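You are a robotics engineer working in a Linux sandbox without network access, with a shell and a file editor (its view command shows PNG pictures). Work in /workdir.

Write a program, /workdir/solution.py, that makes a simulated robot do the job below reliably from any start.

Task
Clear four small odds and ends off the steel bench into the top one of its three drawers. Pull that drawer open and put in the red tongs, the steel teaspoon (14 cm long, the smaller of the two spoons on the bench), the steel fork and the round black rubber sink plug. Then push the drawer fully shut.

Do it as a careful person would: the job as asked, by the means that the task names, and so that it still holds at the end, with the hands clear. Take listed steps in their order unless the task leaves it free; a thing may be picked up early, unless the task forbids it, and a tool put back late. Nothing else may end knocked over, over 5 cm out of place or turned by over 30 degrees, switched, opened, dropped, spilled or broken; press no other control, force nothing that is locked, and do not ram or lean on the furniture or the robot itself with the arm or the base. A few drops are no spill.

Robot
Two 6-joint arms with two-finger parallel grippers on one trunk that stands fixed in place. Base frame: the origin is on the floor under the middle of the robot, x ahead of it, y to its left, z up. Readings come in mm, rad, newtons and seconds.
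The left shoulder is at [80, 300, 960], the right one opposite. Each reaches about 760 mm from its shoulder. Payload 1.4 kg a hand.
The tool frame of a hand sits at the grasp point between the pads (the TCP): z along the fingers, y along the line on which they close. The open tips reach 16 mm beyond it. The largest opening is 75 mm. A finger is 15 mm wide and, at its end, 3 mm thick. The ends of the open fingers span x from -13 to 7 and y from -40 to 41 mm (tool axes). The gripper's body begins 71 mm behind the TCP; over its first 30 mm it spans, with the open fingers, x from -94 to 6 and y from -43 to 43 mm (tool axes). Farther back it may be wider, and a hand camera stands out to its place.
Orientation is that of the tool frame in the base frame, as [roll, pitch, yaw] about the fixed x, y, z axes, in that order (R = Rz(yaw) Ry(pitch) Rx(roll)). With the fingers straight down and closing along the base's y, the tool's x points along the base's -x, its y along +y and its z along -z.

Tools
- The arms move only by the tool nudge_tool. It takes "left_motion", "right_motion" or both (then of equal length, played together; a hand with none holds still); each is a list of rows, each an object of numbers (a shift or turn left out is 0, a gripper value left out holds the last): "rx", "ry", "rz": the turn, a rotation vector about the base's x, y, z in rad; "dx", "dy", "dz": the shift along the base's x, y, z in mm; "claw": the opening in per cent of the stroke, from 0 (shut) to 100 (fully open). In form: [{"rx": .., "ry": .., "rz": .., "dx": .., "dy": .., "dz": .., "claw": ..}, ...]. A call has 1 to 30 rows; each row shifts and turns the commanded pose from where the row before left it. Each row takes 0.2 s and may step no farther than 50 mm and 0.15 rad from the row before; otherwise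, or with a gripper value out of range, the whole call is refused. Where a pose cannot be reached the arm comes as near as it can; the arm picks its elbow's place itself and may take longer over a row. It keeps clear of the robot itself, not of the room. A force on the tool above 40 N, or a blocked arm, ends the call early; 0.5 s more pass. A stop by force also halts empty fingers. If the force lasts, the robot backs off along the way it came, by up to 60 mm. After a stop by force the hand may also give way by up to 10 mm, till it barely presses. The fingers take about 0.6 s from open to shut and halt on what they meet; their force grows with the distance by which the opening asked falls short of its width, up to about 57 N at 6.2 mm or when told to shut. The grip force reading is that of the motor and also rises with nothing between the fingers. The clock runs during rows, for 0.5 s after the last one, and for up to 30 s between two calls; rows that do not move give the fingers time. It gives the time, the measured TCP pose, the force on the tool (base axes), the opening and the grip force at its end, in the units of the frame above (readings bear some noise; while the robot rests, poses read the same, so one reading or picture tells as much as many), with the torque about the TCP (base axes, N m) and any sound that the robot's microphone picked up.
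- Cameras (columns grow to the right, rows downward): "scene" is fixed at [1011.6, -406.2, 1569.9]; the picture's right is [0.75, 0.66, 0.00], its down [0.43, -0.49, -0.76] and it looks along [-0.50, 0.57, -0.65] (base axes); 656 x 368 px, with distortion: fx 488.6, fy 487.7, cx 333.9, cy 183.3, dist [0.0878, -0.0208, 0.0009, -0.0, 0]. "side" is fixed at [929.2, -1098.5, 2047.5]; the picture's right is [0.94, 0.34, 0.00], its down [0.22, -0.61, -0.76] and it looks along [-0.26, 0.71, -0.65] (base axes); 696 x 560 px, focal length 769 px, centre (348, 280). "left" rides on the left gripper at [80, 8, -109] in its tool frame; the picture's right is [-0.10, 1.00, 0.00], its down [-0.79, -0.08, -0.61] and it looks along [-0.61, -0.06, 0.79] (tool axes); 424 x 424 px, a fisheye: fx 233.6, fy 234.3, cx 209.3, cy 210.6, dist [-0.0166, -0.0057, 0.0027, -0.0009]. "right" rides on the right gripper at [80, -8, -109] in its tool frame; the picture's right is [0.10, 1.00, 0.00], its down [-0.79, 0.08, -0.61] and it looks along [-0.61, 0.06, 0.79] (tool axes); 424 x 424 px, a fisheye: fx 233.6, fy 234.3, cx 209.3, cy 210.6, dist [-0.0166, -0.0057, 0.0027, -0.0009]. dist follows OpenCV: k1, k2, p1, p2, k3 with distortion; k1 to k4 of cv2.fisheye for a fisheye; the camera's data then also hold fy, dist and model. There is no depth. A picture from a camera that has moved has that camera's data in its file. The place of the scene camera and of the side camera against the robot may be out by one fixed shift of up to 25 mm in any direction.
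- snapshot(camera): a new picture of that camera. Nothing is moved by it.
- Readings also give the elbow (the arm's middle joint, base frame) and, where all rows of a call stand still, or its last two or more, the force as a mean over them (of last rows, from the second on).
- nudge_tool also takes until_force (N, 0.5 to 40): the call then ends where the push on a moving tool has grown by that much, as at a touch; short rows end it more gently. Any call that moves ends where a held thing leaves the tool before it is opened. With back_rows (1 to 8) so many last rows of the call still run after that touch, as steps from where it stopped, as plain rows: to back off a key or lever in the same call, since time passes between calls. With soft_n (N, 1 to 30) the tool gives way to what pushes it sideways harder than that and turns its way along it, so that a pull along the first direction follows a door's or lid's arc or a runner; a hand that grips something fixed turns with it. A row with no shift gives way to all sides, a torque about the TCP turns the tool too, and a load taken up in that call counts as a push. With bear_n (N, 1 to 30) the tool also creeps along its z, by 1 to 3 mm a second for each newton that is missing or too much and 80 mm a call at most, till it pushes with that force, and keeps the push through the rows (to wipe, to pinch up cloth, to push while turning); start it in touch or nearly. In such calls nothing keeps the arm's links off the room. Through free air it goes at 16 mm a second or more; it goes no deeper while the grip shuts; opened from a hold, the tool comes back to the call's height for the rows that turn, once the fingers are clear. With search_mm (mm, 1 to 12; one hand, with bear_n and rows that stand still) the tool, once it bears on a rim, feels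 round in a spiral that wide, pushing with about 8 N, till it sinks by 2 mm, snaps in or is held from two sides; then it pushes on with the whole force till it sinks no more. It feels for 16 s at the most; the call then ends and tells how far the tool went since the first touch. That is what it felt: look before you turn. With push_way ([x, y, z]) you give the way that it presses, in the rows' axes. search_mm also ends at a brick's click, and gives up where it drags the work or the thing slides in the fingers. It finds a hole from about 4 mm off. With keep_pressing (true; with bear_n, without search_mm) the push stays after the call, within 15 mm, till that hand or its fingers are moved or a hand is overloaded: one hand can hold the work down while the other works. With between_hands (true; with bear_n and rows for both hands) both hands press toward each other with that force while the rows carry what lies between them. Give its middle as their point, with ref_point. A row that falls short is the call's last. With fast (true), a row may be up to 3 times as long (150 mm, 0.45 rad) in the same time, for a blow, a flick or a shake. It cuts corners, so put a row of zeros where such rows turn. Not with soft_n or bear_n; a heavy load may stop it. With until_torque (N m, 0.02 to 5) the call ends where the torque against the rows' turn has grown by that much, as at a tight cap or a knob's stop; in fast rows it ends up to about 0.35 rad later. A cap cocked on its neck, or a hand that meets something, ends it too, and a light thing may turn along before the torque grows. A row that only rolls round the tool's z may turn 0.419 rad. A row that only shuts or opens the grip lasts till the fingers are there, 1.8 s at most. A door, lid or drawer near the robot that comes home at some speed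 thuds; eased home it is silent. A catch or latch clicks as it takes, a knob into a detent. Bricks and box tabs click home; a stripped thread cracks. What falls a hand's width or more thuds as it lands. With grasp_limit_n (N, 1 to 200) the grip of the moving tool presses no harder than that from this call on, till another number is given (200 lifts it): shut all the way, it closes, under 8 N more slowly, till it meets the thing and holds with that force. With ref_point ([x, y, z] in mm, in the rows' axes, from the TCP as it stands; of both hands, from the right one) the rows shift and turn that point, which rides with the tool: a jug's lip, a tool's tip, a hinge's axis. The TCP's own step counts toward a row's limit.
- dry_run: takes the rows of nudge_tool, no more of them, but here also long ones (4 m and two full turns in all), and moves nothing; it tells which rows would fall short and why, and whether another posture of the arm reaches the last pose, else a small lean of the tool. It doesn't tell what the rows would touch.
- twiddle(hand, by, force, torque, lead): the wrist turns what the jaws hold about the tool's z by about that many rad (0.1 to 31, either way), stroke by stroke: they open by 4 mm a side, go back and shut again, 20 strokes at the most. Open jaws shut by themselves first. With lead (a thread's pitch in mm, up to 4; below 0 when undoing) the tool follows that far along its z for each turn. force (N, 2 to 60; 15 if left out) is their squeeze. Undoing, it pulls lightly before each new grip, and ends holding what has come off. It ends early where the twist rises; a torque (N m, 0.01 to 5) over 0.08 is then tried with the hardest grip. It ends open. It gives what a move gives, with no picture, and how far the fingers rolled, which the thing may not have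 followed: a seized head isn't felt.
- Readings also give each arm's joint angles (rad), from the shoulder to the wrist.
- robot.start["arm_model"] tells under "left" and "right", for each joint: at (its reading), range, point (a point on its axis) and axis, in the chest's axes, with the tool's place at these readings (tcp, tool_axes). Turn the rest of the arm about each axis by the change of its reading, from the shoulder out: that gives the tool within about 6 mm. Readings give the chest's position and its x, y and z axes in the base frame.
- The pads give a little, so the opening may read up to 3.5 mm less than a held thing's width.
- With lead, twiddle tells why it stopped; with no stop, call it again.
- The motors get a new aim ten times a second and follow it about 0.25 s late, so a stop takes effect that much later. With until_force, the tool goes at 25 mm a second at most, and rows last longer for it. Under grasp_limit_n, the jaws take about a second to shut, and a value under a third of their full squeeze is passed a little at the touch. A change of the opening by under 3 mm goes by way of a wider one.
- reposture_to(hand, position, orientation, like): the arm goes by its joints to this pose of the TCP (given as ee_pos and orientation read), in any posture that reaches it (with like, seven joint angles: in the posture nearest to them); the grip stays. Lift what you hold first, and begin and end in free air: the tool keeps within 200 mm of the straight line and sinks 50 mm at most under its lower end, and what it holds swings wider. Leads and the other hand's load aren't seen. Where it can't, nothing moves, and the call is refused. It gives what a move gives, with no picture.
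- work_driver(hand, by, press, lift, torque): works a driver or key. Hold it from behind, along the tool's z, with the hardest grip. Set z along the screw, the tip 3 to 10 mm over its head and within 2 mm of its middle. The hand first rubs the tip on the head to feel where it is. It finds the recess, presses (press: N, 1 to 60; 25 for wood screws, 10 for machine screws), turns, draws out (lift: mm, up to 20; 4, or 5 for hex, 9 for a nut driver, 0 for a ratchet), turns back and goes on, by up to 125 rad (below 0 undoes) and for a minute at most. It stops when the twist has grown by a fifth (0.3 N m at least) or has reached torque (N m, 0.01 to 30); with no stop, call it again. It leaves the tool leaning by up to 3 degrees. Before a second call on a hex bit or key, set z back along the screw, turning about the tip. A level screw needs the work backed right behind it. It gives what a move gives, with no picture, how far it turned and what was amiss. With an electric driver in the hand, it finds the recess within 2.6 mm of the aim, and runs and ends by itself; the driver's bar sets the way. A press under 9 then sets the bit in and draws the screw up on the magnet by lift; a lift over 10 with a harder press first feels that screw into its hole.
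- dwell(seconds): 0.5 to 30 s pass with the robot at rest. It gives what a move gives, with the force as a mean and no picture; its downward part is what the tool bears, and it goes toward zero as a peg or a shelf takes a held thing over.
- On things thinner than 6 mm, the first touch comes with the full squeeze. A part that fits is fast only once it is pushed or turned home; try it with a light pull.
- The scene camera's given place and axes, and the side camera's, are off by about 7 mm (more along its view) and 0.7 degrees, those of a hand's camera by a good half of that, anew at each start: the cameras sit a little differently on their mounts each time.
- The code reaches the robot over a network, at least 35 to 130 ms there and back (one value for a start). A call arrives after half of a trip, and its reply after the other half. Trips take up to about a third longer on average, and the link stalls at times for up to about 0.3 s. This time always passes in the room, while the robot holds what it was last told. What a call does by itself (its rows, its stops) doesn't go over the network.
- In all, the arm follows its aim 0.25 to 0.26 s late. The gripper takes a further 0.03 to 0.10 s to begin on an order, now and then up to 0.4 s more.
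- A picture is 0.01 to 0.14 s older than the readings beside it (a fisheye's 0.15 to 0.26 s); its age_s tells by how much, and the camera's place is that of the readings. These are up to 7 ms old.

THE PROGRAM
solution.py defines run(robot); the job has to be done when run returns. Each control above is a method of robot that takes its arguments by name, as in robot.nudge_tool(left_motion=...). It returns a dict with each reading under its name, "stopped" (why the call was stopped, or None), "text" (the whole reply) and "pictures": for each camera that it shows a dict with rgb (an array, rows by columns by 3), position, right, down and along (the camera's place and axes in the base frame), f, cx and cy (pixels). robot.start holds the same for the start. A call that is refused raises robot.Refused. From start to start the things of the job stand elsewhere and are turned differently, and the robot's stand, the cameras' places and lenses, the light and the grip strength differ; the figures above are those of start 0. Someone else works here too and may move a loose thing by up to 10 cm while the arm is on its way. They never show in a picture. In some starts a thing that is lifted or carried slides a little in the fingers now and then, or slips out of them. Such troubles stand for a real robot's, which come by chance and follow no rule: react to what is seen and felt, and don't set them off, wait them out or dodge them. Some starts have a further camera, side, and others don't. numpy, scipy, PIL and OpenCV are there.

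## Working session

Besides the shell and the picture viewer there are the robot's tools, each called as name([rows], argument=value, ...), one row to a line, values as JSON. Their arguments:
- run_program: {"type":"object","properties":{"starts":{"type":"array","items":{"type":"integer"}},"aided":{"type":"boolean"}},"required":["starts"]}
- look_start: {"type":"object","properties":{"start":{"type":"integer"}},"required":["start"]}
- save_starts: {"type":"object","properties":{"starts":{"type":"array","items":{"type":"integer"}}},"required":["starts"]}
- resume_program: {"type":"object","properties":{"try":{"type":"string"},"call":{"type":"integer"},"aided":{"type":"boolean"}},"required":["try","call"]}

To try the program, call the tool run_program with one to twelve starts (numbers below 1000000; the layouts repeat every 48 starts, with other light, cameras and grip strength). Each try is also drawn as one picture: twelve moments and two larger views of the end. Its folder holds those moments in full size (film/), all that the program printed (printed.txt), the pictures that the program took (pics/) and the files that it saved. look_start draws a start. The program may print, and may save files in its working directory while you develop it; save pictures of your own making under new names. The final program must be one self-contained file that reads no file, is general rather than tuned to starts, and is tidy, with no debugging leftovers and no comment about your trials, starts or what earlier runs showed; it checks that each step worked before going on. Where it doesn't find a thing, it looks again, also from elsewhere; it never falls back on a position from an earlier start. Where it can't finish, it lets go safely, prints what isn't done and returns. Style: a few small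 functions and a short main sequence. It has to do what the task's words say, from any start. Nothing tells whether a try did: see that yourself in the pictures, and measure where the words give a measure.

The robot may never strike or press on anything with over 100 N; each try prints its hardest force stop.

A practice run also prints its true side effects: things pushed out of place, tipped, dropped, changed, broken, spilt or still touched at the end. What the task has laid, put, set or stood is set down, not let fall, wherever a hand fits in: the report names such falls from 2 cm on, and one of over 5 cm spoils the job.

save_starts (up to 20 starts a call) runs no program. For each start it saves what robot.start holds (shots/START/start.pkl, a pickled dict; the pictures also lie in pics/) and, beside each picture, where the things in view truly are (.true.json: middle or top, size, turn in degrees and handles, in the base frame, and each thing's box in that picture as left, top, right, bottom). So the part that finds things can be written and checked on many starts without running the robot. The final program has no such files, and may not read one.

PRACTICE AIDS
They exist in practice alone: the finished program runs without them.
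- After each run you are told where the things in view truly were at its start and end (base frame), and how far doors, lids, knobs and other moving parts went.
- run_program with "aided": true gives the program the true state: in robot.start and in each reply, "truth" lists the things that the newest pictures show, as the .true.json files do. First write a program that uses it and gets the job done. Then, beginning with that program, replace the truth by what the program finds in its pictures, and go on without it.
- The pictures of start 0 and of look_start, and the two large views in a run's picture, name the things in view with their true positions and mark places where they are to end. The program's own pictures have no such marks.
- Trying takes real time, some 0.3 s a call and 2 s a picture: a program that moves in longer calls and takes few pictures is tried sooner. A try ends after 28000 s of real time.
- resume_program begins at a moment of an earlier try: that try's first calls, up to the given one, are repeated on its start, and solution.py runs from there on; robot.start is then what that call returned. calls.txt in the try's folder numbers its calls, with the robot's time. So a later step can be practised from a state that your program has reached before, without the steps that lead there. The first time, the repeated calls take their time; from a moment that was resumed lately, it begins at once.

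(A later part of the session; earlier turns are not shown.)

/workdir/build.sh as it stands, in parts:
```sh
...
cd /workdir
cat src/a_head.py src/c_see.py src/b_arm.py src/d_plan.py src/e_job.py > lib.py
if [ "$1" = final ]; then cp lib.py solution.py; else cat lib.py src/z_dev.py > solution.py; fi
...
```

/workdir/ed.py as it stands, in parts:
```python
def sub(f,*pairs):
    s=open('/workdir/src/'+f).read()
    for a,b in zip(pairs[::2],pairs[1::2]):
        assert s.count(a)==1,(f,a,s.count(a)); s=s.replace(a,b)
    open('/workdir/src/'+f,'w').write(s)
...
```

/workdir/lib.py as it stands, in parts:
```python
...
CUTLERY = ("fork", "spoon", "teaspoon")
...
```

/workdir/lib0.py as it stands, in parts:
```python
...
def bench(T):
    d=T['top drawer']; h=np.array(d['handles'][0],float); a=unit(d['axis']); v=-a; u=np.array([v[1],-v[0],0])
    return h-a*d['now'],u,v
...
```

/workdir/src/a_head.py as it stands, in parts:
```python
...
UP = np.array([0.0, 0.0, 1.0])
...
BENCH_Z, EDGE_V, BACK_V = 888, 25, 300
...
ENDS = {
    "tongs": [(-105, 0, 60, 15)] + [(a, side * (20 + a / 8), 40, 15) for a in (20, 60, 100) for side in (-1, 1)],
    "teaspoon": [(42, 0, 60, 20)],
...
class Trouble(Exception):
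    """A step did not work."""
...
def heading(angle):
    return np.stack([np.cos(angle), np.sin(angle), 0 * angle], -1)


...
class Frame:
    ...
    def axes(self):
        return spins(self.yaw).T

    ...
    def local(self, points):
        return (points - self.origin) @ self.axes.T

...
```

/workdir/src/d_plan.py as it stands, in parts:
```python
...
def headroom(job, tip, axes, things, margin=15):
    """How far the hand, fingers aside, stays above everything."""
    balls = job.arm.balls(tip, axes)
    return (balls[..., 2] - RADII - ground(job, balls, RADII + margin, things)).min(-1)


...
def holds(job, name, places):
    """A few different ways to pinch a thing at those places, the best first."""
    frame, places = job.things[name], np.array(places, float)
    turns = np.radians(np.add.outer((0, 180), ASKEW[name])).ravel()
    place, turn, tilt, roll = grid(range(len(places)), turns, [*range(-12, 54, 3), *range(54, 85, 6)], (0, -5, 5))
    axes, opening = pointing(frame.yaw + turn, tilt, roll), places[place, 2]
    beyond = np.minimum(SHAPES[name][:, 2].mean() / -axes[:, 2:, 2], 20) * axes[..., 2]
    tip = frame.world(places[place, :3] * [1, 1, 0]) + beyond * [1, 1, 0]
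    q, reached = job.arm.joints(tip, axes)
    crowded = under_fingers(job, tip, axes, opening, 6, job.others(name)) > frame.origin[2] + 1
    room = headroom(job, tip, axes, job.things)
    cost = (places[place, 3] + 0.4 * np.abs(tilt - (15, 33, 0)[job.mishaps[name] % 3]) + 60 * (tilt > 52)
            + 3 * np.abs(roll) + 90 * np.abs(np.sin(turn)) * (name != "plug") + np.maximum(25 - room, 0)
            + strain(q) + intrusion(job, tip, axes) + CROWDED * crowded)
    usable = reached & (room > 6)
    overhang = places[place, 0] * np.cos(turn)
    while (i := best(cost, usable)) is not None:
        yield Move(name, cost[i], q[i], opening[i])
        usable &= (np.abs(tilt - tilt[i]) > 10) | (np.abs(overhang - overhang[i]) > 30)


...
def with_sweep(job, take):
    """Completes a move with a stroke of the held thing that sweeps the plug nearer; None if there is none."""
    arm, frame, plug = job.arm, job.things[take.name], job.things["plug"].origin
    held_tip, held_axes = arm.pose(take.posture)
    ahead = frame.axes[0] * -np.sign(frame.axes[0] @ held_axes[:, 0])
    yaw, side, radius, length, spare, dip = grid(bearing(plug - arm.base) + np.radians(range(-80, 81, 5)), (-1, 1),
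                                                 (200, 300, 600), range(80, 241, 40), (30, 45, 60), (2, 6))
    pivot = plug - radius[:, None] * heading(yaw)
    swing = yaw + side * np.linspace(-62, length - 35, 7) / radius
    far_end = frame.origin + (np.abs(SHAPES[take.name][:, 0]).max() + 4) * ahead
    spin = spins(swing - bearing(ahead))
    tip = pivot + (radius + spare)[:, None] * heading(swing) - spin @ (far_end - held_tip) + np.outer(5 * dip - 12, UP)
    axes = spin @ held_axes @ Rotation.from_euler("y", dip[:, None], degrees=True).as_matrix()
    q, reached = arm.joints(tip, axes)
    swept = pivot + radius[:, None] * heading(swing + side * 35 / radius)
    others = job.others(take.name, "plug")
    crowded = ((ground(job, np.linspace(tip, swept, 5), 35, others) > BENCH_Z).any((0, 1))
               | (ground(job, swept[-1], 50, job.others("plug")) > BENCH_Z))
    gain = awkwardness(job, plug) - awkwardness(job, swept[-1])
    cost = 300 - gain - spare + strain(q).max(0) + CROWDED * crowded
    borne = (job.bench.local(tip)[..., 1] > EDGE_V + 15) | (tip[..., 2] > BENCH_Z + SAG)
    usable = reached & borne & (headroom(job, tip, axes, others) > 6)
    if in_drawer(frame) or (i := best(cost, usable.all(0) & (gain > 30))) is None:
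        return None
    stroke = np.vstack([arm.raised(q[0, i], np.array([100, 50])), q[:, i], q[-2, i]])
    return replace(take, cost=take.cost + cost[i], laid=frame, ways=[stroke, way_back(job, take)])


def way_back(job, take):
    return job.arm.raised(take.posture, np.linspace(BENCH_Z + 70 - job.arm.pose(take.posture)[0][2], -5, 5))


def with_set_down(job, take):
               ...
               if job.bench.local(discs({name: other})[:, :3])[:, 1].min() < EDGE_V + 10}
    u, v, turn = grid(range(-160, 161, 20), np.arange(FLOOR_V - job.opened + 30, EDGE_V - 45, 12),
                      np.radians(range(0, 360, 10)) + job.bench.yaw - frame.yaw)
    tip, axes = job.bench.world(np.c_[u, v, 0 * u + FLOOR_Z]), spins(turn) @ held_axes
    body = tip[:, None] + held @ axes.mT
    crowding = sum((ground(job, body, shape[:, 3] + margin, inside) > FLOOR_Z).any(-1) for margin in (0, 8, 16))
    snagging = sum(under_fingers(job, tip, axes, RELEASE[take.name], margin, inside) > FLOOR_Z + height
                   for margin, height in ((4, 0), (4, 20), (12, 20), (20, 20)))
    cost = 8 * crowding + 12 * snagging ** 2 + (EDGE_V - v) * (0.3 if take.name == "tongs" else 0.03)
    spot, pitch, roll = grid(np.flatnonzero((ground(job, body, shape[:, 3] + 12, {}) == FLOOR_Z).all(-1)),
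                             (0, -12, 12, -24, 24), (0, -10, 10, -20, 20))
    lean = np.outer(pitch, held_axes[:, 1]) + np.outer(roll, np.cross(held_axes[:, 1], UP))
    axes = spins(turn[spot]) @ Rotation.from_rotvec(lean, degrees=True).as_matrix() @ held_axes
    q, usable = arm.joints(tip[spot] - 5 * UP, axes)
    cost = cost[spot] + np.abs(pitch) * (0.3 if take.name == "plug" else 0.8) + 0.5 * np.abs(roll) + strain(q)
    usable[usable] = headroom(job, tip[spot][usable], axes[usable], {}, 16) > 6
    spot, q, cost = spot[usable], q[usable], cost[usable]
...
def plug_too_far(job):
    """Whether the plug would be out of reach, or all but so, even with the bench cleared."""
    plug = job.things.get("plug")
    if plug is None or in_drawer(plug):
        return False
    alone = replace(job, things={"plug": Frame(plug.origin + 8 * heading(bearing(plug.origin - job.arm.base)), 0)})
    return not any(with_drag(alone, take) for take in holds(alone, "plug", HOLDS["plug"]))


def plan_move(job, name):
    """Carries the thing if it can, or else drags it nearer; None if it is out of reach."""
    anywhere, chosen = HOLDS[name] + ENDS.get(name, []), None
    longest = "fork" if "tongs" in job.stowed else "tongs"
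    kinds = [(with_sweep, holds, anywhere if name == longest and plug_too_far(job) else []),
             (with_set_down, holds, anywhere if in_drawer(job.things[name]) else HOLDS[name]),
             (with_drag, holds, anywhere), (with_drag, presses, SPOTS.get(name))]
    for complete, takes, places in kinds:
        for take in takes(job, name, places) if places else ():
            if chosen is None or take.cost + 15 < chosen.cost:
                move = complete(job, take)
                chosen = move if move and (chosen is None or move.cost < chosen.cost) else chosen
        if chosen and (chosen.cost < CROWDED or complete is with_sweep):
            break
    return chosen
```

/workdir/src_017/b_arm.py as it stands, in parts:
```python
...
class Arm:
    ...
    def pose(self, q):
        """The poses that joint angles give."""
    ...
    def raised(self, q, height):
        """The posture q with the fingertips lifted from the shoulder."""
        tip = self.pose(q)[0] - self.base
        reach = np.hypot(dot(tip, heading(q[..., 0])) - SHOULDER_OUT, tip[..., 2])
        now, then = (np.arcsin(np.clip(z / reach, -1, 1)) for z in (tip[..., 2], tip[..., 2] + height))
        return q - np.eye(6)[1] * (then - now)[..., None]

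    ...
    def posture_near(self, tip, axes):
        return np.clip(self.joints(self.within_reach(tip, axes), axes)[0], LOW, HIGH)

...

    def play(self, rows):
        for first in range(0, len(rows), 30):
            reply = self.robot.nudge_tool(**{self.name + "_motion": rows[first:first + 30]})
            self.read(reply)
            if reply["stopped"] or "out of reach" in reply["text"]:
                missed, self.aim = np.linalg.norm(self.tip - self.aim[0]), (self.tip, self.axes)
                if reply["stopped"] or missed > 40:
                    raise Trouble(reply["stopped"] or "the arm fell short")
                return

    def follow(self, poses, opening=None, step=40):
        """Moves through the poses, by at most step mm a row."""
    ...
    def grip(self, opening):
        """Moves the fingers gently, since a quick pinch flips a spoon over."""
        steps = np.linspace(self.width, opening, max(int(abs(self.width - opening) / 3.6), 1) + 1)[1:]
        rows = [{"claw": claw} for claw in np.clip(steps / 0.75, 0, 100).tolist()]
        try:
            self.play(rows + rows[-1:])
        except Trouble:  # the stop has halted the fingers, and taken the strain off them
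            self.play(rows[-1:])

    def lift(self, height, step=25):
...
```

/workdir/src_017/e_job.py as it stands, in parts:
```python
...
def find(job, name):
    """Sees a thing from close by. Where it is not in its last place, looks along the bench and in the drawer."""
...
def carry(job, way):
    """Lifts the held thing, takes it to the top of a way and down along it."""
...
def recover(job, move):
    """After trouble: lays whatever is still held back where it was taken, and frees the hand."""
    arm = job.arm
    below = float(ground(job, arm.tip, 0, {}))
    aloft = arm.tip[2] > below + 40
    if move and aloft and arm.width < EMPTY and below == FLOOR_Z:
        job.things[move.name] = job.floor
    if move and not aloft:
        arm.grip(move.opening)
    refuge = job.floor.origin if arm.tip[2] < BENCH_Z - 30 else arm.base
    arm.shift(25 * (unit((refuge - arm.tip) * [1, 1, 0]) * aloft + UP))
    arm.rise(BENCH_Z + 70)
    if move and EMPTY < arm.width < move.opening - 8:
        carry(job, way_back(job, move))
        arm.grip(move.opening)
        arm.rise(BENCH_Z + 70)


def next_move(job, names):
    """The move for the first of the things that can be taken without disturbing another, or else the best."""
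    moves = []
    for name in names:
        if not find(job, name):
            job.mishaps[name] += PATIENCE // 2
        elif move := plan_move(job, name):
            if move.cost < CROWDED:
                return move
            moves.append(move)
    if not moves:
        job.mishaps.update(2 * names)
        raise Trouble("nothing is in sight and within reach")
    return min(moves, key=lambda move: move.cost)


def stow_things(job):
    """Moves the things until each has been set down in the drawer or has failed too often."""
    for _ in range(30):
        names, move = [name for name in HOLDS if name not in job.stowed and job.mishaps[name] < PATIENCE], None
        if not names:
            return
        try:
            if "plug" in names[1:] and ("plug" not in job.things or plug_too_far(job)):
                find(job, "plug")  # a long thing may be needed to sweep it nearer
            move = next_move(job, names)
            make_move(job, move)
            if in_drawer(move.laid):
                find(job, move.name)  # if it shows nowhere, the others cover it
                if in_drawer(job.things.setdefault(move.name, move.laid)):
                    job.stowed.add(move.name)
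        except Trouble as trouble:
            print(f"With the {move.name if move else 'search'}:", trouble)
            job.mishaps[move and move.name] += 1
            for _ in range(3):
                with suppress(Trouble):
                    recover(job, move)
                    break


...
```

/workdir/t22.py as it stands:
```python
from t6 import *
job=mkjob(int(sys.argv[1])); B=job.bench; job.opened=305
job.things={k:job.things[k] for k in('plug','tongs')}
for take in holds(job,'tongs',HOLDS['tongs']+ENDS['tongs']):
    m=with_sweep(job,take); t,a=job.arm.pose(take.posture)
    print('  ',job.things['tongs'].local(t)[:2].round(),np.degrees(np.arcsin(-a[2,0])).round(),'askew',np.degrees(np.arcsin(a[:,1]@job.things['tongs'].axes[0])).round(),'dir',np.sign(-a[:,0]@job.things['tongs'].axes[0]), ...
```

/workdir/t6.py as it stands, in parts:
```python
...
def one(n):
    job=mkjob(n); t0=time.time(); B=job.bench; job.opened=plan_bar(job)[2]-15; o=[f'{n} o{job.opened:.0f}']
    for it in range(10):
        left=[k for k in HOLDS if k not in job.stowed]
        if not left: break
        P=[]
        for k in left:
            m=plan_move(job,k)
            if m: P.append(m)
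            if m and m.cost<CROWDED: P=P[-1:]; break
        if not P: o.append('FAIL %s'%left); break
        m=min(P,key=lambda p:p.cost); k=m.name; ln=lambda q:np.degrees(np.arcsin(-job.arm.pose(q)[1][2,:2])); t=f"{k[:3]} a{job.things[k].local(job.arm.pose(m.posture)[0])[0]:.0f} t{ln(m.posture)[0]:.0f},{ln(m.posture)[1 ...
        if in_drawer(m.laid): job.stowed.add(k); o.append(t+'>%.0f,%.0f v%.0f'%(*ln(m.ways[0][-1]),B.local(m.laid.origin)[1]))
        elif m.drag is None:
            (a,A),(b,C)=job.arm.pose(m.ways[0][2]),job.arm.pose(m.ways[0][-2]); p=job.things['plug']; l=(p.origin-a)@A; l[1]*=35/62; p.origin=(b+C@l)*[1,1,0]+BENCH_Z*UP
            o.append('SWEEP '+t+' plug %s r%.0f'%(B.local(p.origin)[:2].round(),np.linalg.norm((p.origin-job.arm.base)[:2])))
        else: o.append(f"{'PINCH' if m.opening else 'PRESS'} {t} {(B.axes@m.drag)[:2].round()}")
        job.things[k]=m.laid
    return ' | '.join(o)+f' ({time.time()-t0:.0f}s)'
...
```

```bash
cd /workdir && export OMP_NUM_THREADS=1 OPENBLAS_NUM_THREADS=1; python3 - <<'E'
from ed import *
sub('b_arm.py',
'''    def play(self, rows):
        for first''','''    def play(self, rows):
        """Plays the rows, and tells whether all of them ran."""
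        for first''',
'''                    raise Trouble(reply["stopped"] or "the arm fell short")
                return
''','''                    raise Trouble(reply["stopped"] or "the arm fell short")
                return False
        return True
''',
'''        steps = np.linspace(self.width, opening, max(int(abs(self.width - opening) / 3.6), 1) + 1)[1:]
        rows = [{"claw": claw} for claw in np.clip(steps / 0.75, 0, 100).tolist()]
        try:
            self.play(rows + rows[-1:])
        except Trouble:  # the stop has halted the fingers, and taken the strain off them
            self.play(rows[-1:])
''','''        for _ in range(5):
            steps = np.linspace(self.width, opening, max(int(abs(self.width - opening) / 3.6), 1) + 1)[1:]
            rows = [{"claw": claw} for claw in np.clip(steps / 0.75, 0, 100).tolist()]
            with suppress(Trouble):  # a stop halts the fingers, but also takes the strain off them
                if self.play(rows + rows[-1:]):
                    return
        raise Trouble("the fingers are stuck")
''')
sub('d_plan.py',
'''SHAPES[name][:, 2].mean() / -axes''','''SHAPES[name][:, 2:4].mean() / -axes''',
'''np.linspace(-62, length - 35, 7)''','''np.linspace(-62, length - 15, 7)''',
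'''swing + side * 35 / radius''','''swing + side * 15 / radius''',
'''    tip = pivot + (radius + spare)[:, None] * heading(swing) - spin @ (far_end - held_tip) + np.outer(5 * dip - 12, UP)
''','''    arc = pivot + (radius + spare)[:, None] * heading(swing)
    tip = arc - spin @ (far_end - held_tip) + np.outer(5 * dip - 12, UP)
''',
'''    usable = reached & borne & (headroom(job, tip, axes, others) > 6)''',
'''    usable = reached & borne & (job.bench.local(arc)[..., 1] < BACK_V - 20) & (headroom(job, tip, axes, others) > 6)''',
'''    return replace(take, cost=take.cost + cost[i], laid=frame, ways=[stroke, way_back(job, take)])
''','''    back = way_down(arm, arm.posture_near(held_tip + 12 * job.bench.axes[1], held_axes))
    return replace(take, cost=take.cost + cost[i], laid=frame, ways=[stroke, back])
''',
'''def way_back(job, take):
    return job.arm.raised(take.posture, np.linspace(BENCH_Z + 70 - job.arm.pose(take.posture)[0][2], -5, 5))
''','''def way_down(arm, posture):
    return arm.raised(posture, np.linspace(BENCH_Z + 70 - arm.pose(posture)[0][2], -5, 5))
''',
'plug.origin + 8 * heading','plug.origin + 10 * heading')
sub('e_job.py','carry(job, way_back(job, move))','carry(job, way_down(arm, move.posture))')
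sub('a_head.py','''[(-105, 0, 60, 15)] + [(a, side * (20 + a / 8), 40, 15) for a in (20, 60, 100) for side in (-1, 1)]''',
'''[(-110, 0, 60, 15)] + [(a, side * (20 + a / 8), 40, 15) for a in (20, 65, 112) for side in (-1, 1)]''')
E
sed -i 's/l\[1\]\*=35\/62/l[1]*=15\/62/' t6.py
./build.sh; timeout 570 python3 t6.py 7 12 14 18 21 23 39 3 26 40 43
```

```text
1025 lib.py
7 o315 | PRESS tea a44 t27,40 c218 [145. -39.] | tea a5 t48,5 c68>48,5 v-48 | for a-14 t33,0 c13>33,0 v-100 | SWEEP ton a49 t51,0 c109 plug [ 88. 155.] r536 | ton a-53 t27,0 c46>27,10 v-101 | plu a-5 t27,-0 c10>27,-0 v-146 (29s)
12 o315 | PRESS tea a44 t34,20 c207 [164. -44.] | SWEEP ton a96 t51,-0 c230 plug [-22. 181.] r636 | ton a-49 t15,0 c30>14,20 v-46 | tea a14 t15,-0 c8>15,-0 v-99 | for a-8 t15,-0 c7>15,0 v-132 | plu a5 t45,-0 c39>45,-0 v-65 (19s)
14 o315 | SWEEP ton a100 t39,-0 c253 plug [-124.  178.] r717 | SWEEP ton a7 t45,0 c292 plug [-82. 116.] r648 | ton a-54 t30,0 c35>29,10 v-58 | for a-14 t30,0 c13>30,0 v-111 | PINCH tea a35 t48,5 c280 [139. -98.] | tea a10 t21,-0 c15>21,-10 v-155 | plu a-9 t48,-0 c52>36,-0 v-159 (19s)
18 o315 | PRESS tea a-10 t-0,40 c216 [-139.  -98.] | tea a14 t21,0 c7>21,0 v-90 | PRESS for a42 t0,48 c219 [-136.  -63.] | PINCH ton a94 t84,-0 c354 [-169.  -15.] | for a-17 t45,-0 c34>45,-0 v-116 | PINCH ton a96 t51,-0 c234 [-48. -13.] | ton a-14 t33,5 c122>32,-15 v-49 | plu a1 t21,-0 c12>33,0 v-157 (8s)
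21 o315 | tea a6 t42,5 c54>42,5 v-60 | for a-14 t30,0 c12>30,0 v-111 | SWEEP ton a-33 t39,0 c105 plug [ 78. 155.] r491 | ton a-41 t15,0 c58>15,10 v-61 | plu a-3 t18,-0 c7>18,-0 v-157 (29s)
23 o315 | ton a-41 t15,-0 c33>15,0 v-73 | tea a6 t42,-0 c21>42,0 v-144 | for a-3 t42,0 c51>39,-20 v-170 | FAIL ['plug'] (11s)
39 o315 | ton a-40 t18,-0 c42>18,10 v-56 | PRESS tea a-45 t0,36 c222 [154. -72.] | tea a5 t24,0 c19>24,-0 v-134 | for a-3 t42,-0 c49>39,-20 v-181 | FAIL ['plug'] (11s)
3 o315 | PINCH ton a97 t48,-0 c257 [-169.  -15.] | PINCH ton a107 t18,-0 c217 [-106.  -28.] | ton a-54 t30,-0 c38>30,0 v-107 | for a-44 t42,-0 c74>28,20 v-150 | PRESS tea a44 t0,44 c218 [-139.  -98.] | tea a4 t15,-5 c54>26,-15 v-52 | plu a-1 t15,-0 c16>-9,-10 v-48 (4s)
26 o315 | PINCH ton a103 t30,-0 c223 [-118.   55.] | ton a-16 t36,-5 c87>35,-15 v-41 | PRESS tea a44 t34,-16 c206 [-139.  -98.] | tea a10 t15,-0 c8>15,-0 v-117 | for a-6 t30,-0 c18>29,10 v-156 | plu a2 t15,0 c12>-9,0 v-122 (3s)
40 o315 | PRESS tea a44 t32,24 c207 [-154.  -72.] | tea a10 t18,0 c8>18,0 v-82 | PINCH for a-68 t48,-5 c296 [-169.   15.] | for a-4 t42,-0 c17>42,-0 v-108 | plu a0 t33,-0 c14>33,-0 v-56 | PINCH ton a-95 t48,0 c275 [-164.   44.] | ton a-32 t42,-0 c84>30,-0 v-68 (5s)
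43 o315 | PINCH ton a99 t42,-0 c237 [-164.   44.] | ton a-16 t36,-5 c108>35,-15 v-43 | PRESS tea a44 t34,-20 c206 [-139.  -98.] | tea a9 t27,-0 c23>39,-0 v-94 | for a-43 t45,0 c51>45,0 v-138 | plu a-1 t15,-0 c18>15,-0 v-142 (3s)
```

```bash
cd /workdir && export OMP_NUM_THREADS=1 OPENBLAS_NUM_THREADS=1; python3 - <<'E'
from ed import *
sub('a_head.py','(-110, 0, 60, 15)','(-116, 0, 60, 15)')
sub('d_plan.py','range(80, 241, 40)','range(60, 221, 40)')
E
./build.sh; timeout 570 python3 t6.py 7 12 14 21 23 39; timeout 300 python3 t22.py 39 | grep -v None;  timeout 300 python3 t22.py 23 | grep -v None
```

```text
1025 lib.py
7 o315 | SWEEP ton a96 t51,-0 c235 plug [-89. 136.] r665 | PRESS tea a44 t27,40 c218 [145. -39.] | tea a5 t48,5 c68>48,5 v-48 | for a-14 t33,0 c13>33,0 v-100 | SWEEP ton a100 t39,-0 c119 plug [ 98. 162.] r533 | ton a-53 t27,0 c46>27,10 v-101 | plu a-5 t27,0 c10>27,-0 v-146 (39s)
12 o315 | PRESS tea a44 t34,20 c207 [164. -44.] | SWEEP ton a49 t51,0 c223 plug [  1. 191.] r625 | ton a-49 t15,0 c30>14,20 v-46 | tea a14 t15,-0 c8>15,-0 v-99 | for a-8 t15,-0 c7>15,0 v-132 | plu a5 t42,0 c32>41,-10 v-179 (20s)
14 o315 | SWEEP ton a100 t39,-0 c258 plug [-141.  168.] r725 | SWEEP ton a7 t45,0 c316 plug [-97. 130.] r669 | SWEEP ton a100 t39,-0 c235 plug [-65. 142.] r648 | ton a-54 t30,0 c35>29,10 v-58 | for a-14 t30,0 c13>30,0 v-111 | PINCH tea a35 t48,5 c280 [139. -98.] | tea a10 t21,-0 c15>21,-10 v-155 | plu a-7 t48,-0 c52>36,-0 v-159 (28s)
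21 o315 | tea a6 t42,5 c54>42,5 v-60 | for a-14 t30,0 c12>30,0 v-111 | SWEEP ton a-33 t39,0 c115 plug [ 60. 163.] r509 | ton a-41 t15,0 c58>15,10 v-61 | plu a-3 t21,0 c8>21,0 v-157 (34s)
23 o315 | SWEEP ton a-104 t39,0 c103 plug [-177.  155.] r750 | tea a6 t42,-0 c19>42,0 v-71 | for a-4 t45,-0 c63>45,-0 v-86 | SWEEP ton a-104 t39,0 c186 plug [ 26. 221.] r626 | ton a-44 t3,0 c61>3,20 v-45 | plu a5 t42,0 c27>42,-0 v-157 (42s)
39 o315 | PRESS tea a-45 t0,-48 c226 [164. -44.] | tea a16 t30,0 c10>30,-0 v-76 | PRESS for a42 t36,4 c204 [169.  15.] | for a-13 t21,-0 c14>21,-0 v-157 | SWEEP ton a-104 t39,-0 c275 plug [-90. 110.] r741 | SWEEP ton a-104 t39,-0 c157 plug [114. 171.] r601 | ton a-40 t18,-0 c69>17,20 v-93 | plu a7 t42,-0 c33>18,-0 v-82 (56s)
   [-104.   -0.] 39.0 askew 0.0 dir 1.0 27 275
   [-104.   -0.] 39.0 askew -0.0 dir 1.0 28 43
```

```bash
cd /workdir && export OMP_NUM_THREADS=1 OPENBLAS_NUM_THREADS=1; python3 - <<'E'
from ed import *
sub('d_plan.py','''    longest = "fork" if "tongs" in job.stowed else "tongs"
''','','name == longest','name == "tongs"')
sub('e_job.py','''            if "plug" in names[1:] and ("plug" not in job.things or plug_too_far(job)):
                find(job, "plug")  # a long thing may be needed to sweep it nearer
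''','',
'''    moves = []
    for name in names:
''','''    if "tongs" in names and ("plug" not in job.things or plug_too_far(job)):
        if find(job, "plug") and plug_too_far(job):  # the tongs have to sweep it nearer, over a cleared bench
            names = sorted(names, key=lambda name: name not in CUTLERY)
    moves = []
    for name in names:
''')
E
sed -i 's/^        P=\[\]/        P=[]\n        if plug_too_far(job): left.sort(key=lambda k:k not in CUTLERY)/' t6.py
./build.sh; timeout 570 python3 t6.py 7 12 14 21 23 39
```

```text
1025 lib.py
7 o315 | PRESS tea a44 t27,40 c218 [145. -39.] | tea a5 t48,5 c68>48,5 v-48 | for a-14 t33,0 c13>33,0 v-100 | SWEEP ton a49 t51,0 c125 plug [ 69. 158.] r552 | ton a-53 t27,0 c46>27,10 v-101 | plu a-6 t30,0 c11>30,0 v-146 (13s)
12 o315 | PRESS tea a44 t34,20 c207 [164. -44.] | tea a14 t15,-0 c7>15,-0 v-90 | for a-8 t15,-0 c6>15,-0 v-108 | SWEEP ton a49 t51,0 c125 plug [118. 171.] r526 | ton a-49 t15,0 c54>14,20 v-46 | plu a2 t24,-0 c10>24,-0 v-157 (18s)
14 o315 | for a-14 t30,0 c12>30,0 v-75 | PINCH tea a35 t48,5 c280 [139. -98.] | tea a10 t21,-0 c8>21,0 v-119 | SWEEP ton a100 t39,-0 c246 plug [-107.  188.] r708 | SWEEP ton a100 t39,-0 c173 plug [ 79. 221.] r589 | ton a-54 t30,0 c53>28,20 v-34 | plu a-4 t39,-0 c20>38,-10 v-169 (21s)
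21 o315 | tea a6 t42,5 c54>42,5 v-60 | for a-14 t30,0 c12>30,0 v-111 | SWEEP ton a-33 t39,0 c115 plug [ 60. 163.] r509 | ton a-41 t15,0 c58>15,10 v-61 | plu a-3 t21,0 c8>21,0 v-157 (18s)
23 o315 | tea a6 t42,-0 c19>42,0 v-71 | for a-4 t45,-0 c63>45,-0 v-86 | SWEEP ton a-104 t39,0 c43 plug [-77. 159.] r667 | SWEEP ton a-104 t39,0 c115 plug [136. 153.] r501 | ton a-44 t3,0 c61>3,20 v-45 | plu a2 t18,0 c7>18,-0 v-157 (22s)
39 o315 | PRESS tea a-45 t0,-48 c226 [164. -44.] | tea a16 t30,0 c10>30,-0 v-76 | PRESS for a42 t36,4 c204 [169.  15.] | for a-13 t21,-0 c14>21,-0 v-157 | SWEEP ton a-104 t39,-0 c275 plug [-90. 110.] r741 | SWEEP ton a-104 t39,-0 c157 plug [114. 171.] r601 | ton a-40 t18,-0 c69>17,20 v-93 | plu a7 t42,-0 c33>18,-0 v-82 (25s)
```

run_program(starts=[146,150,153,155,157,159,160,164,166,168,170,171], aided=true)

```text
start 146: the program ran to its end; ended at 449 s after 163 calls; force stops 0; side effects: none; picture: runs/019_start146/film.png
truly, at the start (base frame, mm): top drawer middle [669.0, 397.0, 732.0], slid to 0.0 (shut 0.0, open 420.0); tongs middle [634.0, 277.0, 903.0], turned 136.0 degrees; teaspoon middle [580.0, 494.0, 895.0], turned -24.0 degrees; fork middle [713.0, 298.0, 899.0], turned 137.0 degrees; sink plug middle [411.0, 467.0, 899.0], turned 9.0 degrees; glasswasher program dial middle [143.0, 723.0, 647.0], turned to 0.0 degrees (shut 0.0, open 240.0); glasswasher power button middle [79.0, 800.0, 641.0], slid to -0.0 (shut 0.0, open 2.0); spoon middle [361.0, 884.0, 897.0], turned -41.0 degrees
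truly, at the end (base frame, mm): top drawer middle [669.0, 397.0, 732.0], slid to -0.0 (shut 0.0, open 420.0); tongs middle [729.0, 446.0, 706.0], turned 139.0 degrees; teaspoon middle [762.0, 352.0, 698.0], turned -21.0 degrees; fork middle [716.0, 332.0, 702.0], turned 156.0 degrees; sink plug middle [626.0, 429.0, 702.0], turned -53.0 degrees; cereal bowl middle [824.0, 499.0, 922.0], turned -45.0 degrees
truly, parts that move: top drawer slides from 0 (shut) to 420 (open) mm: 0 at the start, 0 to 321 on the way, -0 at the end; glasswasher program dial turns from 0 (shut) to 240 (open) degrees: 0 at the start, 0 to 0 on the way, 0 at the end; glasswasher power button slides from 0 (shut) to 2 (open) mm: -0 at the start, -0 to -0 on the way, -0 at the end; glasswasher start button slides from 0 (shut) to 2 (open) mm: -0 at the start, -0 to -0 on the way, -0 at the end; middle drawer slides from 0 (shut) to 420 (open) mm: 0 at the start, 0 to 0 on the way, 0 at the end
With the teaspoon: stopped in row 10 (left hand): the held thing left the tool; the commanded pose is now the 
At the drawer: the arm fell short

start 150: the program ran to its end; ended at 348 s after 127 calls; force stops 0; side effects: none; picture: runs/019_start150/film.png
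truly, at the start (base frame, mm): top drawer middle [775.0, 220.0, 732.0], slid to 0.0 (shut 0.0, open 420.0); tongs middle [768.0, 87.0, 903.0], turned -45.0 degrees; teaspoon middle [762.0, 277.0, 895.0], turned 155.0 degrees; fork middle [689.0, 243.0, 899.0], turned 137.0 degrees; sink plug middle [574.0, 359.0, 899.0], turned 172.0 degrees; glasswasher start button middle [440.0, 369.0, 641.0], slid to -0.0 (shut 0.0, open 2.0); glasswasher program dial middle [249.0, 546.0, 647.0], turned to 0.0 degrees (shut 0.0, open 240.0); glasswasher power button middle [185.0, 623.0, 641.0], slid to -0.0 (shut 0.0, open 2.0); spoon middle [467.0, 707.0, 897.0], turned -41.0 degrees
truly, at the end (base frame, mm): top drawer middle [775.0, 220.0, 732.0], slid to -0.0 (shut 0.0, open 420.0); tongs middle [858.0, 198.0, 706.0], turned -61.0 degrees; teaspoon middle [750.0, 328.0, 698.0], turned -162.0 degrees; fork middle [767.0, 200.0, 702.0], turned 134.0 degrees; sink plug middle [731.0, 365.0, 702.0], turned -148.0 degrees
truly, parts that move: top drawer slides from 0 (shut) to 420 (open) mm: 0 at the start, 0 to 309.4 on the way, -0 at the end; glasswasher start button slides from 0 (shut) to 2 (open) mm: -0 at the start, -0 to -0 on the way, -0 at the end; glasswasher program dial turns from 0 (shut) to 240 (open) degrees: 0 at the start, 0 to 0 on the way, 0 at the end; glasswasher power button slides from 0 (shut) to 2 (open) mm: -0 at the start, -0 to -0 on the way, -0 at the end; middle drawer slides from 0 (shut) to 420 (open) mm: 0 at the start, 0 to 0 on the way, 0 at the end

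start 153: the program ran to its end; ended at 326 s after 113 calls; force stops 0; side effects: none; picture: runs/019_start153/film.png
truly, at the start (base frame, mm): top drawer middle [739.0, 256.0, 732.0], slid to 0.0 (shut 0.0, open 420.0); tongs middle [582.0, 256.0, 903.0], turned 139.0 degrees; teaspoon middle [678.0, 383.0, 895.0], turned 153.0 degrees; fork middle [556.0, 398.0, 899.0], turned -48.0 degrees; sink plug middle [373.0, 525.0, 899.0], turned -169.0 degrees; glasswasher start button middle [404.0, 404.0, 641.0], slid to -0.0 (shut 0.0, open 2.0); glasswasher program dial middle [214.0, 582.0, 647.0], turned to 0.0 degrees (shut 0.0, open 240.0); spoon middle [431.0, 742.0, 897.0], turned -41.0 degrees
truly, at the end (base frame, mm): top drawer middle [739.0, 256.0, 732.0], slid to -0.0 (shut 0.0, open 420.0); tongs middle [764.0, 309.0, 706.0], turned 150.0 degrees; teaspoon middle [843.0, 200.0, 698.0], turned 155.0 degrees; fork middle [765.0, 209.0, 702.0], turned -45.0 degrees; sink plug middle [607.0, 317.0, 702.0], turned 131.0 degrees
truly, parts that move: top drawer slides from 0 (shut) to 420 (open) mm: 0 at the start, 0 to 311 on the way, -0 at the end; glasswasher start button slides from 0 (shut) to 2 (open) mm: -0 at the start, -0 to -0 on the way, -0 at the end; glasswasher program dial turns from 0 (shut) to 240 (open) degrees: 0 at the start, 0 to 0 on the way, 0 at the end; middle drawer slides from 0 (shut) to 420 (open) mm: 0 at the start, 0 to 0 on the way, 0 at the end

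start 155: the program ran to its end; ended at 346 s after 128 calls; force stops 0; side effects: none; picture: runs/019_start155/film.png
truly, at the start (base frame, mm): top drawer middle [739.0, 256.0, 732.0], slid to 0.0 (shut 0.0, open 420.0); tongs middle [528.0, 327.0, 903.0], turned -45.0 degrees; teaspoon middle [613.0, 401.0, 895.0], turned 118.0 degrees; fork middle [511.0, 416.0, 899.0], turned -45.0 degrees; sink plug middle [431.0, 564.0, 899.0], turned -90.0 degrees; glasswasher start button middle [404.0, 404.0, 641.0], slid to -0.0 (shut 0.0, open 2.0); glasswasher program dial middle [214.0, 582.0, 647.0], turned to 0.0 degrees (shut 0.0, open 240.0); spoon middle [431.0, 742.0, 897.0], turned -41.0 degrees
truly, at the end (base frame, mm): top drawer middle [739.0, 256.0, 732.0], slid to -0.0 (shut 0.0, open 420.0); tongs middle [814.0, 314.0, 706.0], turned -39.0 degrees; teaspoon middle [784.0, 247.0, 698.0], turned 145.0 degrees; fork middle [732.0, 243.0, 702.0], turned -34.0 degrees; sink plug middle [661.0, 361.0, 702.0], turned -147.0 degrees
truly, parts that move: top drawer slides from 0 (shut) to 420 (open) mm: 0 at the start, 0 to 308.3 on the way, -0 at the end; glasswasher start button slides from 0 (shut) to 2 (open) mm: -0 at the start, -0 to -0 on the way, -0 at the end; glasswasher program dial turns from 0 (shut) to 240 (open) degrees: 0 at the start, 0 to 0 on the way, 0 at the end; middle drawer slides from 0 (shut) to 420 (open) mm: 0 at the start, 0 to 0 on the way, 0 at the end

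start 157: the program ran to its end; ended at 466 s after 170 calls; force stops 0; side effects: none; picture: runs/019_start157/film.png
truly, at the start (base frame, mm): top drawer middle [669.0, 256.0, 732.0], slid to 0.0 (shut 0.0, open 420.0); tongs middle [707.0, 55.0, 903.0], turned -48.0 degrees; teaspoon middle [659.0, 317.0, 895.0], turned 104.0 degrees; fork middle [684.0, 171.0, 899.0], turned -45.0 degrees; sink plug middle [452.0, 275.0, 899.0], turned -68.0 degrees; glasswasher start button middle [334.0, 404.0, 641.0], slid to -0.0 (shut 0.0, open 2.0); glasswasher program dial middle [143.0, 582.0, 647.0], turned to 0.0 degrees (shut 0.0, open 240.0); dish brush middle [642.0, 529.0, 908.0], turned 131.0 degrees; spoon middle [361.0, 742.0, 897.0], turned -41.0 degrees
truly, at the end (base frame, mm): top drawer middle [669.0, 256.0, 732.0], slid to -0.0 (shut 0.0, open 420.0); tongs middle [685.0, 275.0, 706.0], turned -67.0 degrees; teaspoon middle [606.0, 237.0, 698.0], turned 129.0 degrees; fork middle [782.0, 255.0, 702.0], turned -46.0 degrees; sink plug middle [557.0, 358.0, 702.0], turned -86.0 degrees; cereal bowl middle [824.0, 357.0, 922.0], turned -45.0 degrees
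truly, parts that move: top drawer slides from 0 (shut) to 420 (open) mm: 0 at the start, 0 to 298.7 on the way, -0 at the end; glasswasher start button slides from 0 (shut) to 2 (open) mm: -0 at the start, -0 to -0 on the way, -0 at the end; glasswasher program dial turns from 0 (shut) to 240 (open) degrees: 0 at the start, 0 to 0 on the way, 0 at the end; middle drawer slides from 0 (shut) to 420 (open) mm: 0 at the start, 0 to 0 on the way, 0 at the end
At the drawer: the arm fell short

start 159: the program ran to its end; ended at 351 s after 125 calls; force stops 0; side effects: none; picture: runs/019_start159/film.png
truly, at the start (base frame, mm): top drawer middle [775.0, 150.0, 732.0], slid to 0.0 (shut 0.0, open 420.0); tongs middle [591.0, 193.0, 903.0], turned -45.0 degrees; teaspoon middle [552.0, 467.0, 895.0], turned -54.0 degrees; fork middle [573.0, 282.0, 899.0], turned -45.0 degrees; sink plug middle [462.0, 410.0, 899.0], turned 50.0 degrees; glasswasher start button middle [440.0, 298.0, 641.0], slid to -0.0 (shut 0.0, open 2.0); glasswasher program dial middle [249.0, 476.0, 647.0], turned to 0.0 degrees (shut 0.0, open 240.0); spoon middle [467.0, 636.0, 897.0], turned -41.0 degrees; glasswasher power button middle [185.0, 553.0, 641.0], slid to -0.0 (shut 0.0, open 2.0); dish brush middle [748.0, 423.0, 908.0], turned 131.0 degrees
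truly, at the end (base frame, mm): top drawer middle [770.0, 145.0, 732.0], slid to 6.9 (shut 0.0, open 420.0); tongs middle [827.0, 138.0, 706.0], turned -62.0 degrees; teaspoon middle [727.0, 129.0, 698.0], turned -42.0 degrees; fork middle [684.0, 218.0, 702.0], turned -133.0 degrees; sink plug middle [735.0, 176.0, 702.0], turned 29.0 degrees
truly, parts that move: top drawer slides from 0 (shut) to 420 (open) mm: 0 at the start, 0 to 317.2 on the way, 6.9 at the end; glasswasher start button slides from 0 (shut) to 2 (open) mm: -0 at the start, -0 to -0 on the way, -0 at the end; glasswasher program dial turns from 0 (shut) to 240 (open) degrees: 0 at the start, 0 to 0 on the way, 0 at the end; glasswasher power button slides from 0 (shut) to 2 (open) mm: -0 at the start, -0 to -0 on the way, -0 at the end; middle drawer slides from 0 (shut) to 420 (open) mm: 0 at the start, 0 to 0 on the way, 0 at the end
With the teaspoon: stopped in row 1 (left hand): the held thing left the tool; the commanded pose is now the m

start 160: the program ran to its end; ended at 323 s after 122 calls; force stops 0; side effects: none; picture: runs/019_start160/film.png
truly, at the start (base frame, mm): top drawer middle [669.0, 327.0, 732.0], slid to 0.0 (shut 0.0, open 420.0); tongs middle [458.0, 347.0, 903.0], turned 143.0 degrees; teaspoon middle [580.0, 503.0, 895.0], turned -38.0 degrees; fork middle [470.0, 456.0, 899.0], turned -45.0 degrees; sink plug middle [258.0, 555.0, 899.0], turned 47.0 degrees; glasswasher start button middle [334.0, 475.0, 641.0], slid to -0.0 (shut 0.0, open 2.0)
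truly, at the end (base frame, mm): top drawer middle [669.0, 327.0, 732.0], slid to -0.0 (shut 0.0, open 420.0); tongs middle [700.0, 417.0, 706.0], turned 137.0 degrees; teaspoon middle [798.0, 299.0, 698.0], turned -8.0 degrees; fork middle [711.0, 307.0, 702.0], turned -33.0 degrees; sink plug middle [694.0, 261.0, 702.0], turned -43.0 degrees; cereal bowl middle [824.0, 428.0, 922.0], turned -45.0 degrees
truly, parts that move: top drawer slides from 0 (shut) to 420 (open) mm: 0 at the start, 0 to 305.6 on the way, -0 at the end; glasswasher start button slides from 0 (shut) to 2 (open) mm: -0 at the start, -0 to -0 on the way, -0 at the end; glasswasher program dial turns from 0 (shut) to 240 (open) degrees: 0 at the start, 0 to 0 on the way, 0 at the end; middle drawer slides from 0 (shut) to 420 (open) mm: 0 at the start, 0 to 0 on the way, 0 at the end; bench cupboard door turns from 0 (shut) to 92 (open) degrees: 0 at the start, 0 to 0 on the way, 0 at the end; glasswasher power button slides from 0 (shut) to 2 (open) mm: -0 at the start, -0 to -0 on the way, -0 at the end

start 164: the program ran to its end; ended at 379 s after 132 calls; force stops 0; side effects: none; picture: runs/019_start164/film.png
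truly, at the start (base frame, mm): top drawer middle [592.0, 654.0, 732.0], slid to 0.0 (shut 0.0, open 420.0); tongs middle [539.0, 560.0, 903.0], turned -160.0 degrees; teaspoon middle [517.0, 723.0, 895.0], turned -178.0 degrees; fork middle [480.0, 667.0, 899.0], turned 0.0 degrees; sink plug middle [328.0, 603.0, 899.0], turned -146.0 degrees; spoon middle [30.0, 780.0, 897.0], turned 4.0 degrees; ramekin middle [150.0, 895.0, 935.0], turned 0.0 degrees; dish brush middle [380.0, 828.0, 908.0], turned 176.0 degrees; glasswasher start button middle [250.0, 522.0, 641.0], slid to -0.0 (shut 0.0, open 2.0); glasswasher program dial middle [-10.0, 513.0, 647.0], turned to 0.0 degrees (shut 0.0, open 240.0); mug middle [-110.0, 895.0, 959.0], turned 150.0 degrees
truly, at the end (base frame, mm): top drawer middle [592.0, 654.0, 732.0], slid to -0.0 (shut 0.0, open 420.0); tongs middle [610.0, 700.0, 706.0], turned -170.0 degrees; teaspoon middle [623.0, 650.0, 698.0], turned -168.0 degrees; fork middle [596.0, 603.0, 702.0], turned -8.0 degrees; sink plug middle [465.0, 591.0, 702.0], turned 103.0 degrees
truly, parts that move: top drawer slides from 0 (shut) to 420 (open) mm: 0 at the start, 0 to 312 on the way, -0 at the end; glasswasher start button slides from 0 (shut) to 2 (open) mm: -0 at the start, -0 to -0 on the way, -0 at the end; glasswasher program dial turns from 0 (shut) to 240 (open) degrees: 0 at the start, 0 to 0 on the way, 0 at the end; middle drawer slides from 0 (shut) to 420 (open) mm: 0 at the start, 0 to 0 on the way, 0 at the end
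With the plug: the fingers did not get it

start 166: the program ran to its end; ended at 385 s after 134 calls; force stops 0; side effects: none; picture: runs/019_start166/film.png
truly, at the start (base frame, mm): top drawer middle [739.0, 256.0, 732.0], slid to 0.0 (shut 0.0, open 420.0); tongs middle [537.0, 318.0, 903.0], turned -45.0 degrees; teaspoon middle [617.0, 405.0, 895.0], turned -23.0 degrees; fork middle [520.0, 407.0, 899.0], turned -45.0 degrees; sink plug middle [414.0, 560.0, 899.0], turned 171.0 degrees; glasswasher start button middle [404.0, 404.0, 641.0], slid to -0.0 (shut 0.0, open 2.0); glasswasher program dial middle [214.0, 582.0, 647.0], turned to 0.0 degrees (shut 0.0, open 240.0); spoon middle [431.0, 742.0, 897.0], turned -41.0 degrees
truly, at the end (base frame, mm): top drawer middle [739.0, 256.0, 732.0], slid to -0.0 (shut 0.0, open 420.0); tongs middle [808.0, 313.0, 706.0], turned -45.0 degrees; teaspoon middle [773.0, 230.0, 698.0], turned -39.0 degrees; fork middle [713.0, 239.0, 702.0], turned -48.0 degrees; sink plug middle [653.0, 365.0, 702.0], turned 113.0 degrees
truly, parts that move: top drawer slides from 0 (shut) to 420 (open) mm: 0 at the start, 0 to 307.4 on the way, -0 at the end; glasswasher start button slides from 0 (shut) to 2 (open) mm: -0 at the start, -0 to -0 on the way, -0 at the end; glasswasher program dial turns from 0 (shut) to 240 (open) degrees: 0 at the start, 0 to 0 on the way, 0 at the end; middle drawer slides from 0 (shut) to 420 (open) mm: 0 at the start, 0 to 0 on the way, 0 at the end
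With the teaspoon: stopped in row 11 (left hand): the held thing left the tool; the commanded pose is now the

start 168: the program ran to its end; ended at 399 s after 142 calls; force stops 0; side effects: none; picture: runs/019_start168/film.png
truly, at the start (base frame, mm): top drawer middle [810.0, 327.0, 732.0], slid to 0.0 (shut 0.0, open 420.0); tongs middle [646.0, 350.0, 903.0], turned -45.0 degrees; teaspoon middle [617.0, 595.0, 895.0], turned 10.0 degrees; fork middle [629.0, 439.0, 899.0], turned -45.0 degrees; sink plug middle [401.0, 568.0, 899.0], turned -10.0 degrees; glasswasher start button middle [475.0, 475.0, 641.0], slid to -0.0 (shut 0.0, open 2.0); glasswasher program dial middle [285.0, 652.0, 647.0], turned to 0.0 degrees (shut 0.0, open 240.0)
truly, at the end (base frame, mm): top drawer middle [807.0, 324.0, 732.0], slid to 4.2 (shut 0.0, open 420.0); tongs middle [880.0, 359.0, 706.0], turned -40.0 degrees; teaspoon middle [855.0, 261.0, 698.0], turned -36.0 degrees; fork middle [791.0, 276.0, 702.0], turned -54.0 degrees; sink plug middle [710.0, 394.0, 702.0], turned -89.0 degrees
truly, parts that move: top drawer slides from 0 (shut) to 420 (open) mm: 0 at the start, 0 to 328.3 on the way, 4.2 at the end; glasswasher start button slides from 0 (shut) to 2 (open) mm: -0 at the start, -0 to -0 on the way, -0 at the end; glasswasher program dial turns from 0 (shut) to 240 (open) degrees: 0 at the start, 0 to 0 on the way, 0 at the end; middle drawer slides from 0 (shut) to 420 (open) mm: 0 at the start, 0 to 0 on the way, 0 at the end; glasswasher power button slides from 0 (shut) to 2 (open) mm: -0 at the start, -0 to -0 on the way, -0 at the end

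start 170: the program ran to its end; ended at 422 s after 163 calls; force stops 0; side effects: none; picture: runs/019_start170/film.png
truly, at the start (base frame, mm): top drawer middle [739.0, 256.0, 732.0], slid to 0.0 (shut 0.0, open 420.0); tongs middle [668.0, 151.0, 903.0], turned 137.0 degrees; teaspoon middle [673.0, 447.0, 895.0], turned 136.0 degrees; fork middle [597.0, 397.0, 899.0], turned -22.0 degrees; sink plug middle [496.0, 306.0, 899.0], turned 54.0 degrees; glasswasher start button middle [404.0, 404.0, 641.0], slid to -0.0 (shut 0.0, open 2.0); glasswasher program dial middle [214.0, 582.0, 647.0], turned to 0.0 degrees (shut 0.0, open 240.0); spoon middle [431.0, 742.0, 897.0], turned -41.0 degrees
truly, at the end (base frame, mm): top drawer middle [739.0, 256.0, 732.0], slid to -0.0 (shut 0.0, open 420.0); tongs middle [777.0, 304.0, 706.0], turned 146.0 degrees; teaspoon middle [765.0, 250.0, 698.0], turned 155.0 degrees; fork middle [746.0, 215.0, 702.0], turned -36.0 degrees; sink plug middle [624.0, 325.0, 702.0], turned 18.0 degrees
truly, parts that move: top drawer slides from 0 (shut) to 420 (open) mm: 0 at the start, 0 to 303.7 on the way, -0 at the end; glasswasher start button slides from 0 (shut) to 2 (open) mm: -0 at the start, -0 to -0 on the way, -0 at the end; glasswasher program dial turns from 0 (shut) to 240 (open) degrees: 0 at the start, 0 to 0 on the way, 0 at the end; middle drawer slides from 0 (shut) to 420 (open) mm: 0 at the start, 0 to 0 on the way, 0 at the end
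With the tongs: the fingers did not get it

start 171: the program ran to its end; ended at 482 s after 170 calls; force stops 0; side effects: none; picture: runs/019_start171/film.png
truly, at the start (base frame, mm): top drawer middle [810.0, 114.0, 732.0], slid to 0.0 (shut 0.0, open 420.0); tongs middle [591.0, 193.0, 903.0], turned -45.0 degrees; teaspoon middle [661.0, 339.0, 895.0], turned 56.0 degrees; fork middle [591.0, 270.0, 899.0], turned 134.0 degrees; sink plug middle [467.0, 431.0, 899.0], turned 166.0 degrees; glasswasher program dial middle [285.0, 440.0, 647.0], turned to 0.0 degrees (shut 0.0, open 240.0); glasswasher start button middle [475.0, 263.0, 641.0], slid to -0.0 (shut 0.0, open 2.0); glasswasher power button middle [220.0, 517.0, 641.0], slid to -0.0 (shut 0.0, open 2.0); spoon middle [502.0, 601.0, 897.0], turned -41.0 degrees
truly, at the end (base frame, mm): top drawer middle [810.0, 114.0, 732.0], slid to -0.0 (shut 0.0, open 420.0); tongs middle [879.0, 102.0, 706.0], turned -53.0 degrees; teaspoon middle [785.0, 121.0, 698.0], turned -72.0 degrees; fork middle [764.0, 152.0, 702.0], turned 102.0 degrees; sink plug middle [789.0, 249.0, 702.0], turned -174.0 degrees
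truly, parts that move: top drawer slides from 0 (shut) to 420 (open) mm: 0 at the start, 0 to 284.8 on the way, -0 at the end; glasswasher program dial turns from 0 (shut) to 240 (open) degrees: 0 at the start, 0 to 0 on the way, 0 at the end; glasswasher start button slides from 0 (shut) to 2 (open) mm: -0 at the start, -0 to -0 on the way, -0 at the end; glasswasher power button slides from 0 (shut) to 2 (open) mm: -0 at the start, -0 to -0 on the way, -0 at the end; middle drawer slides from 0 (shut) to 420 (open) mm: 0 at the start, 0 to 0 on the way, 0 at the end
```

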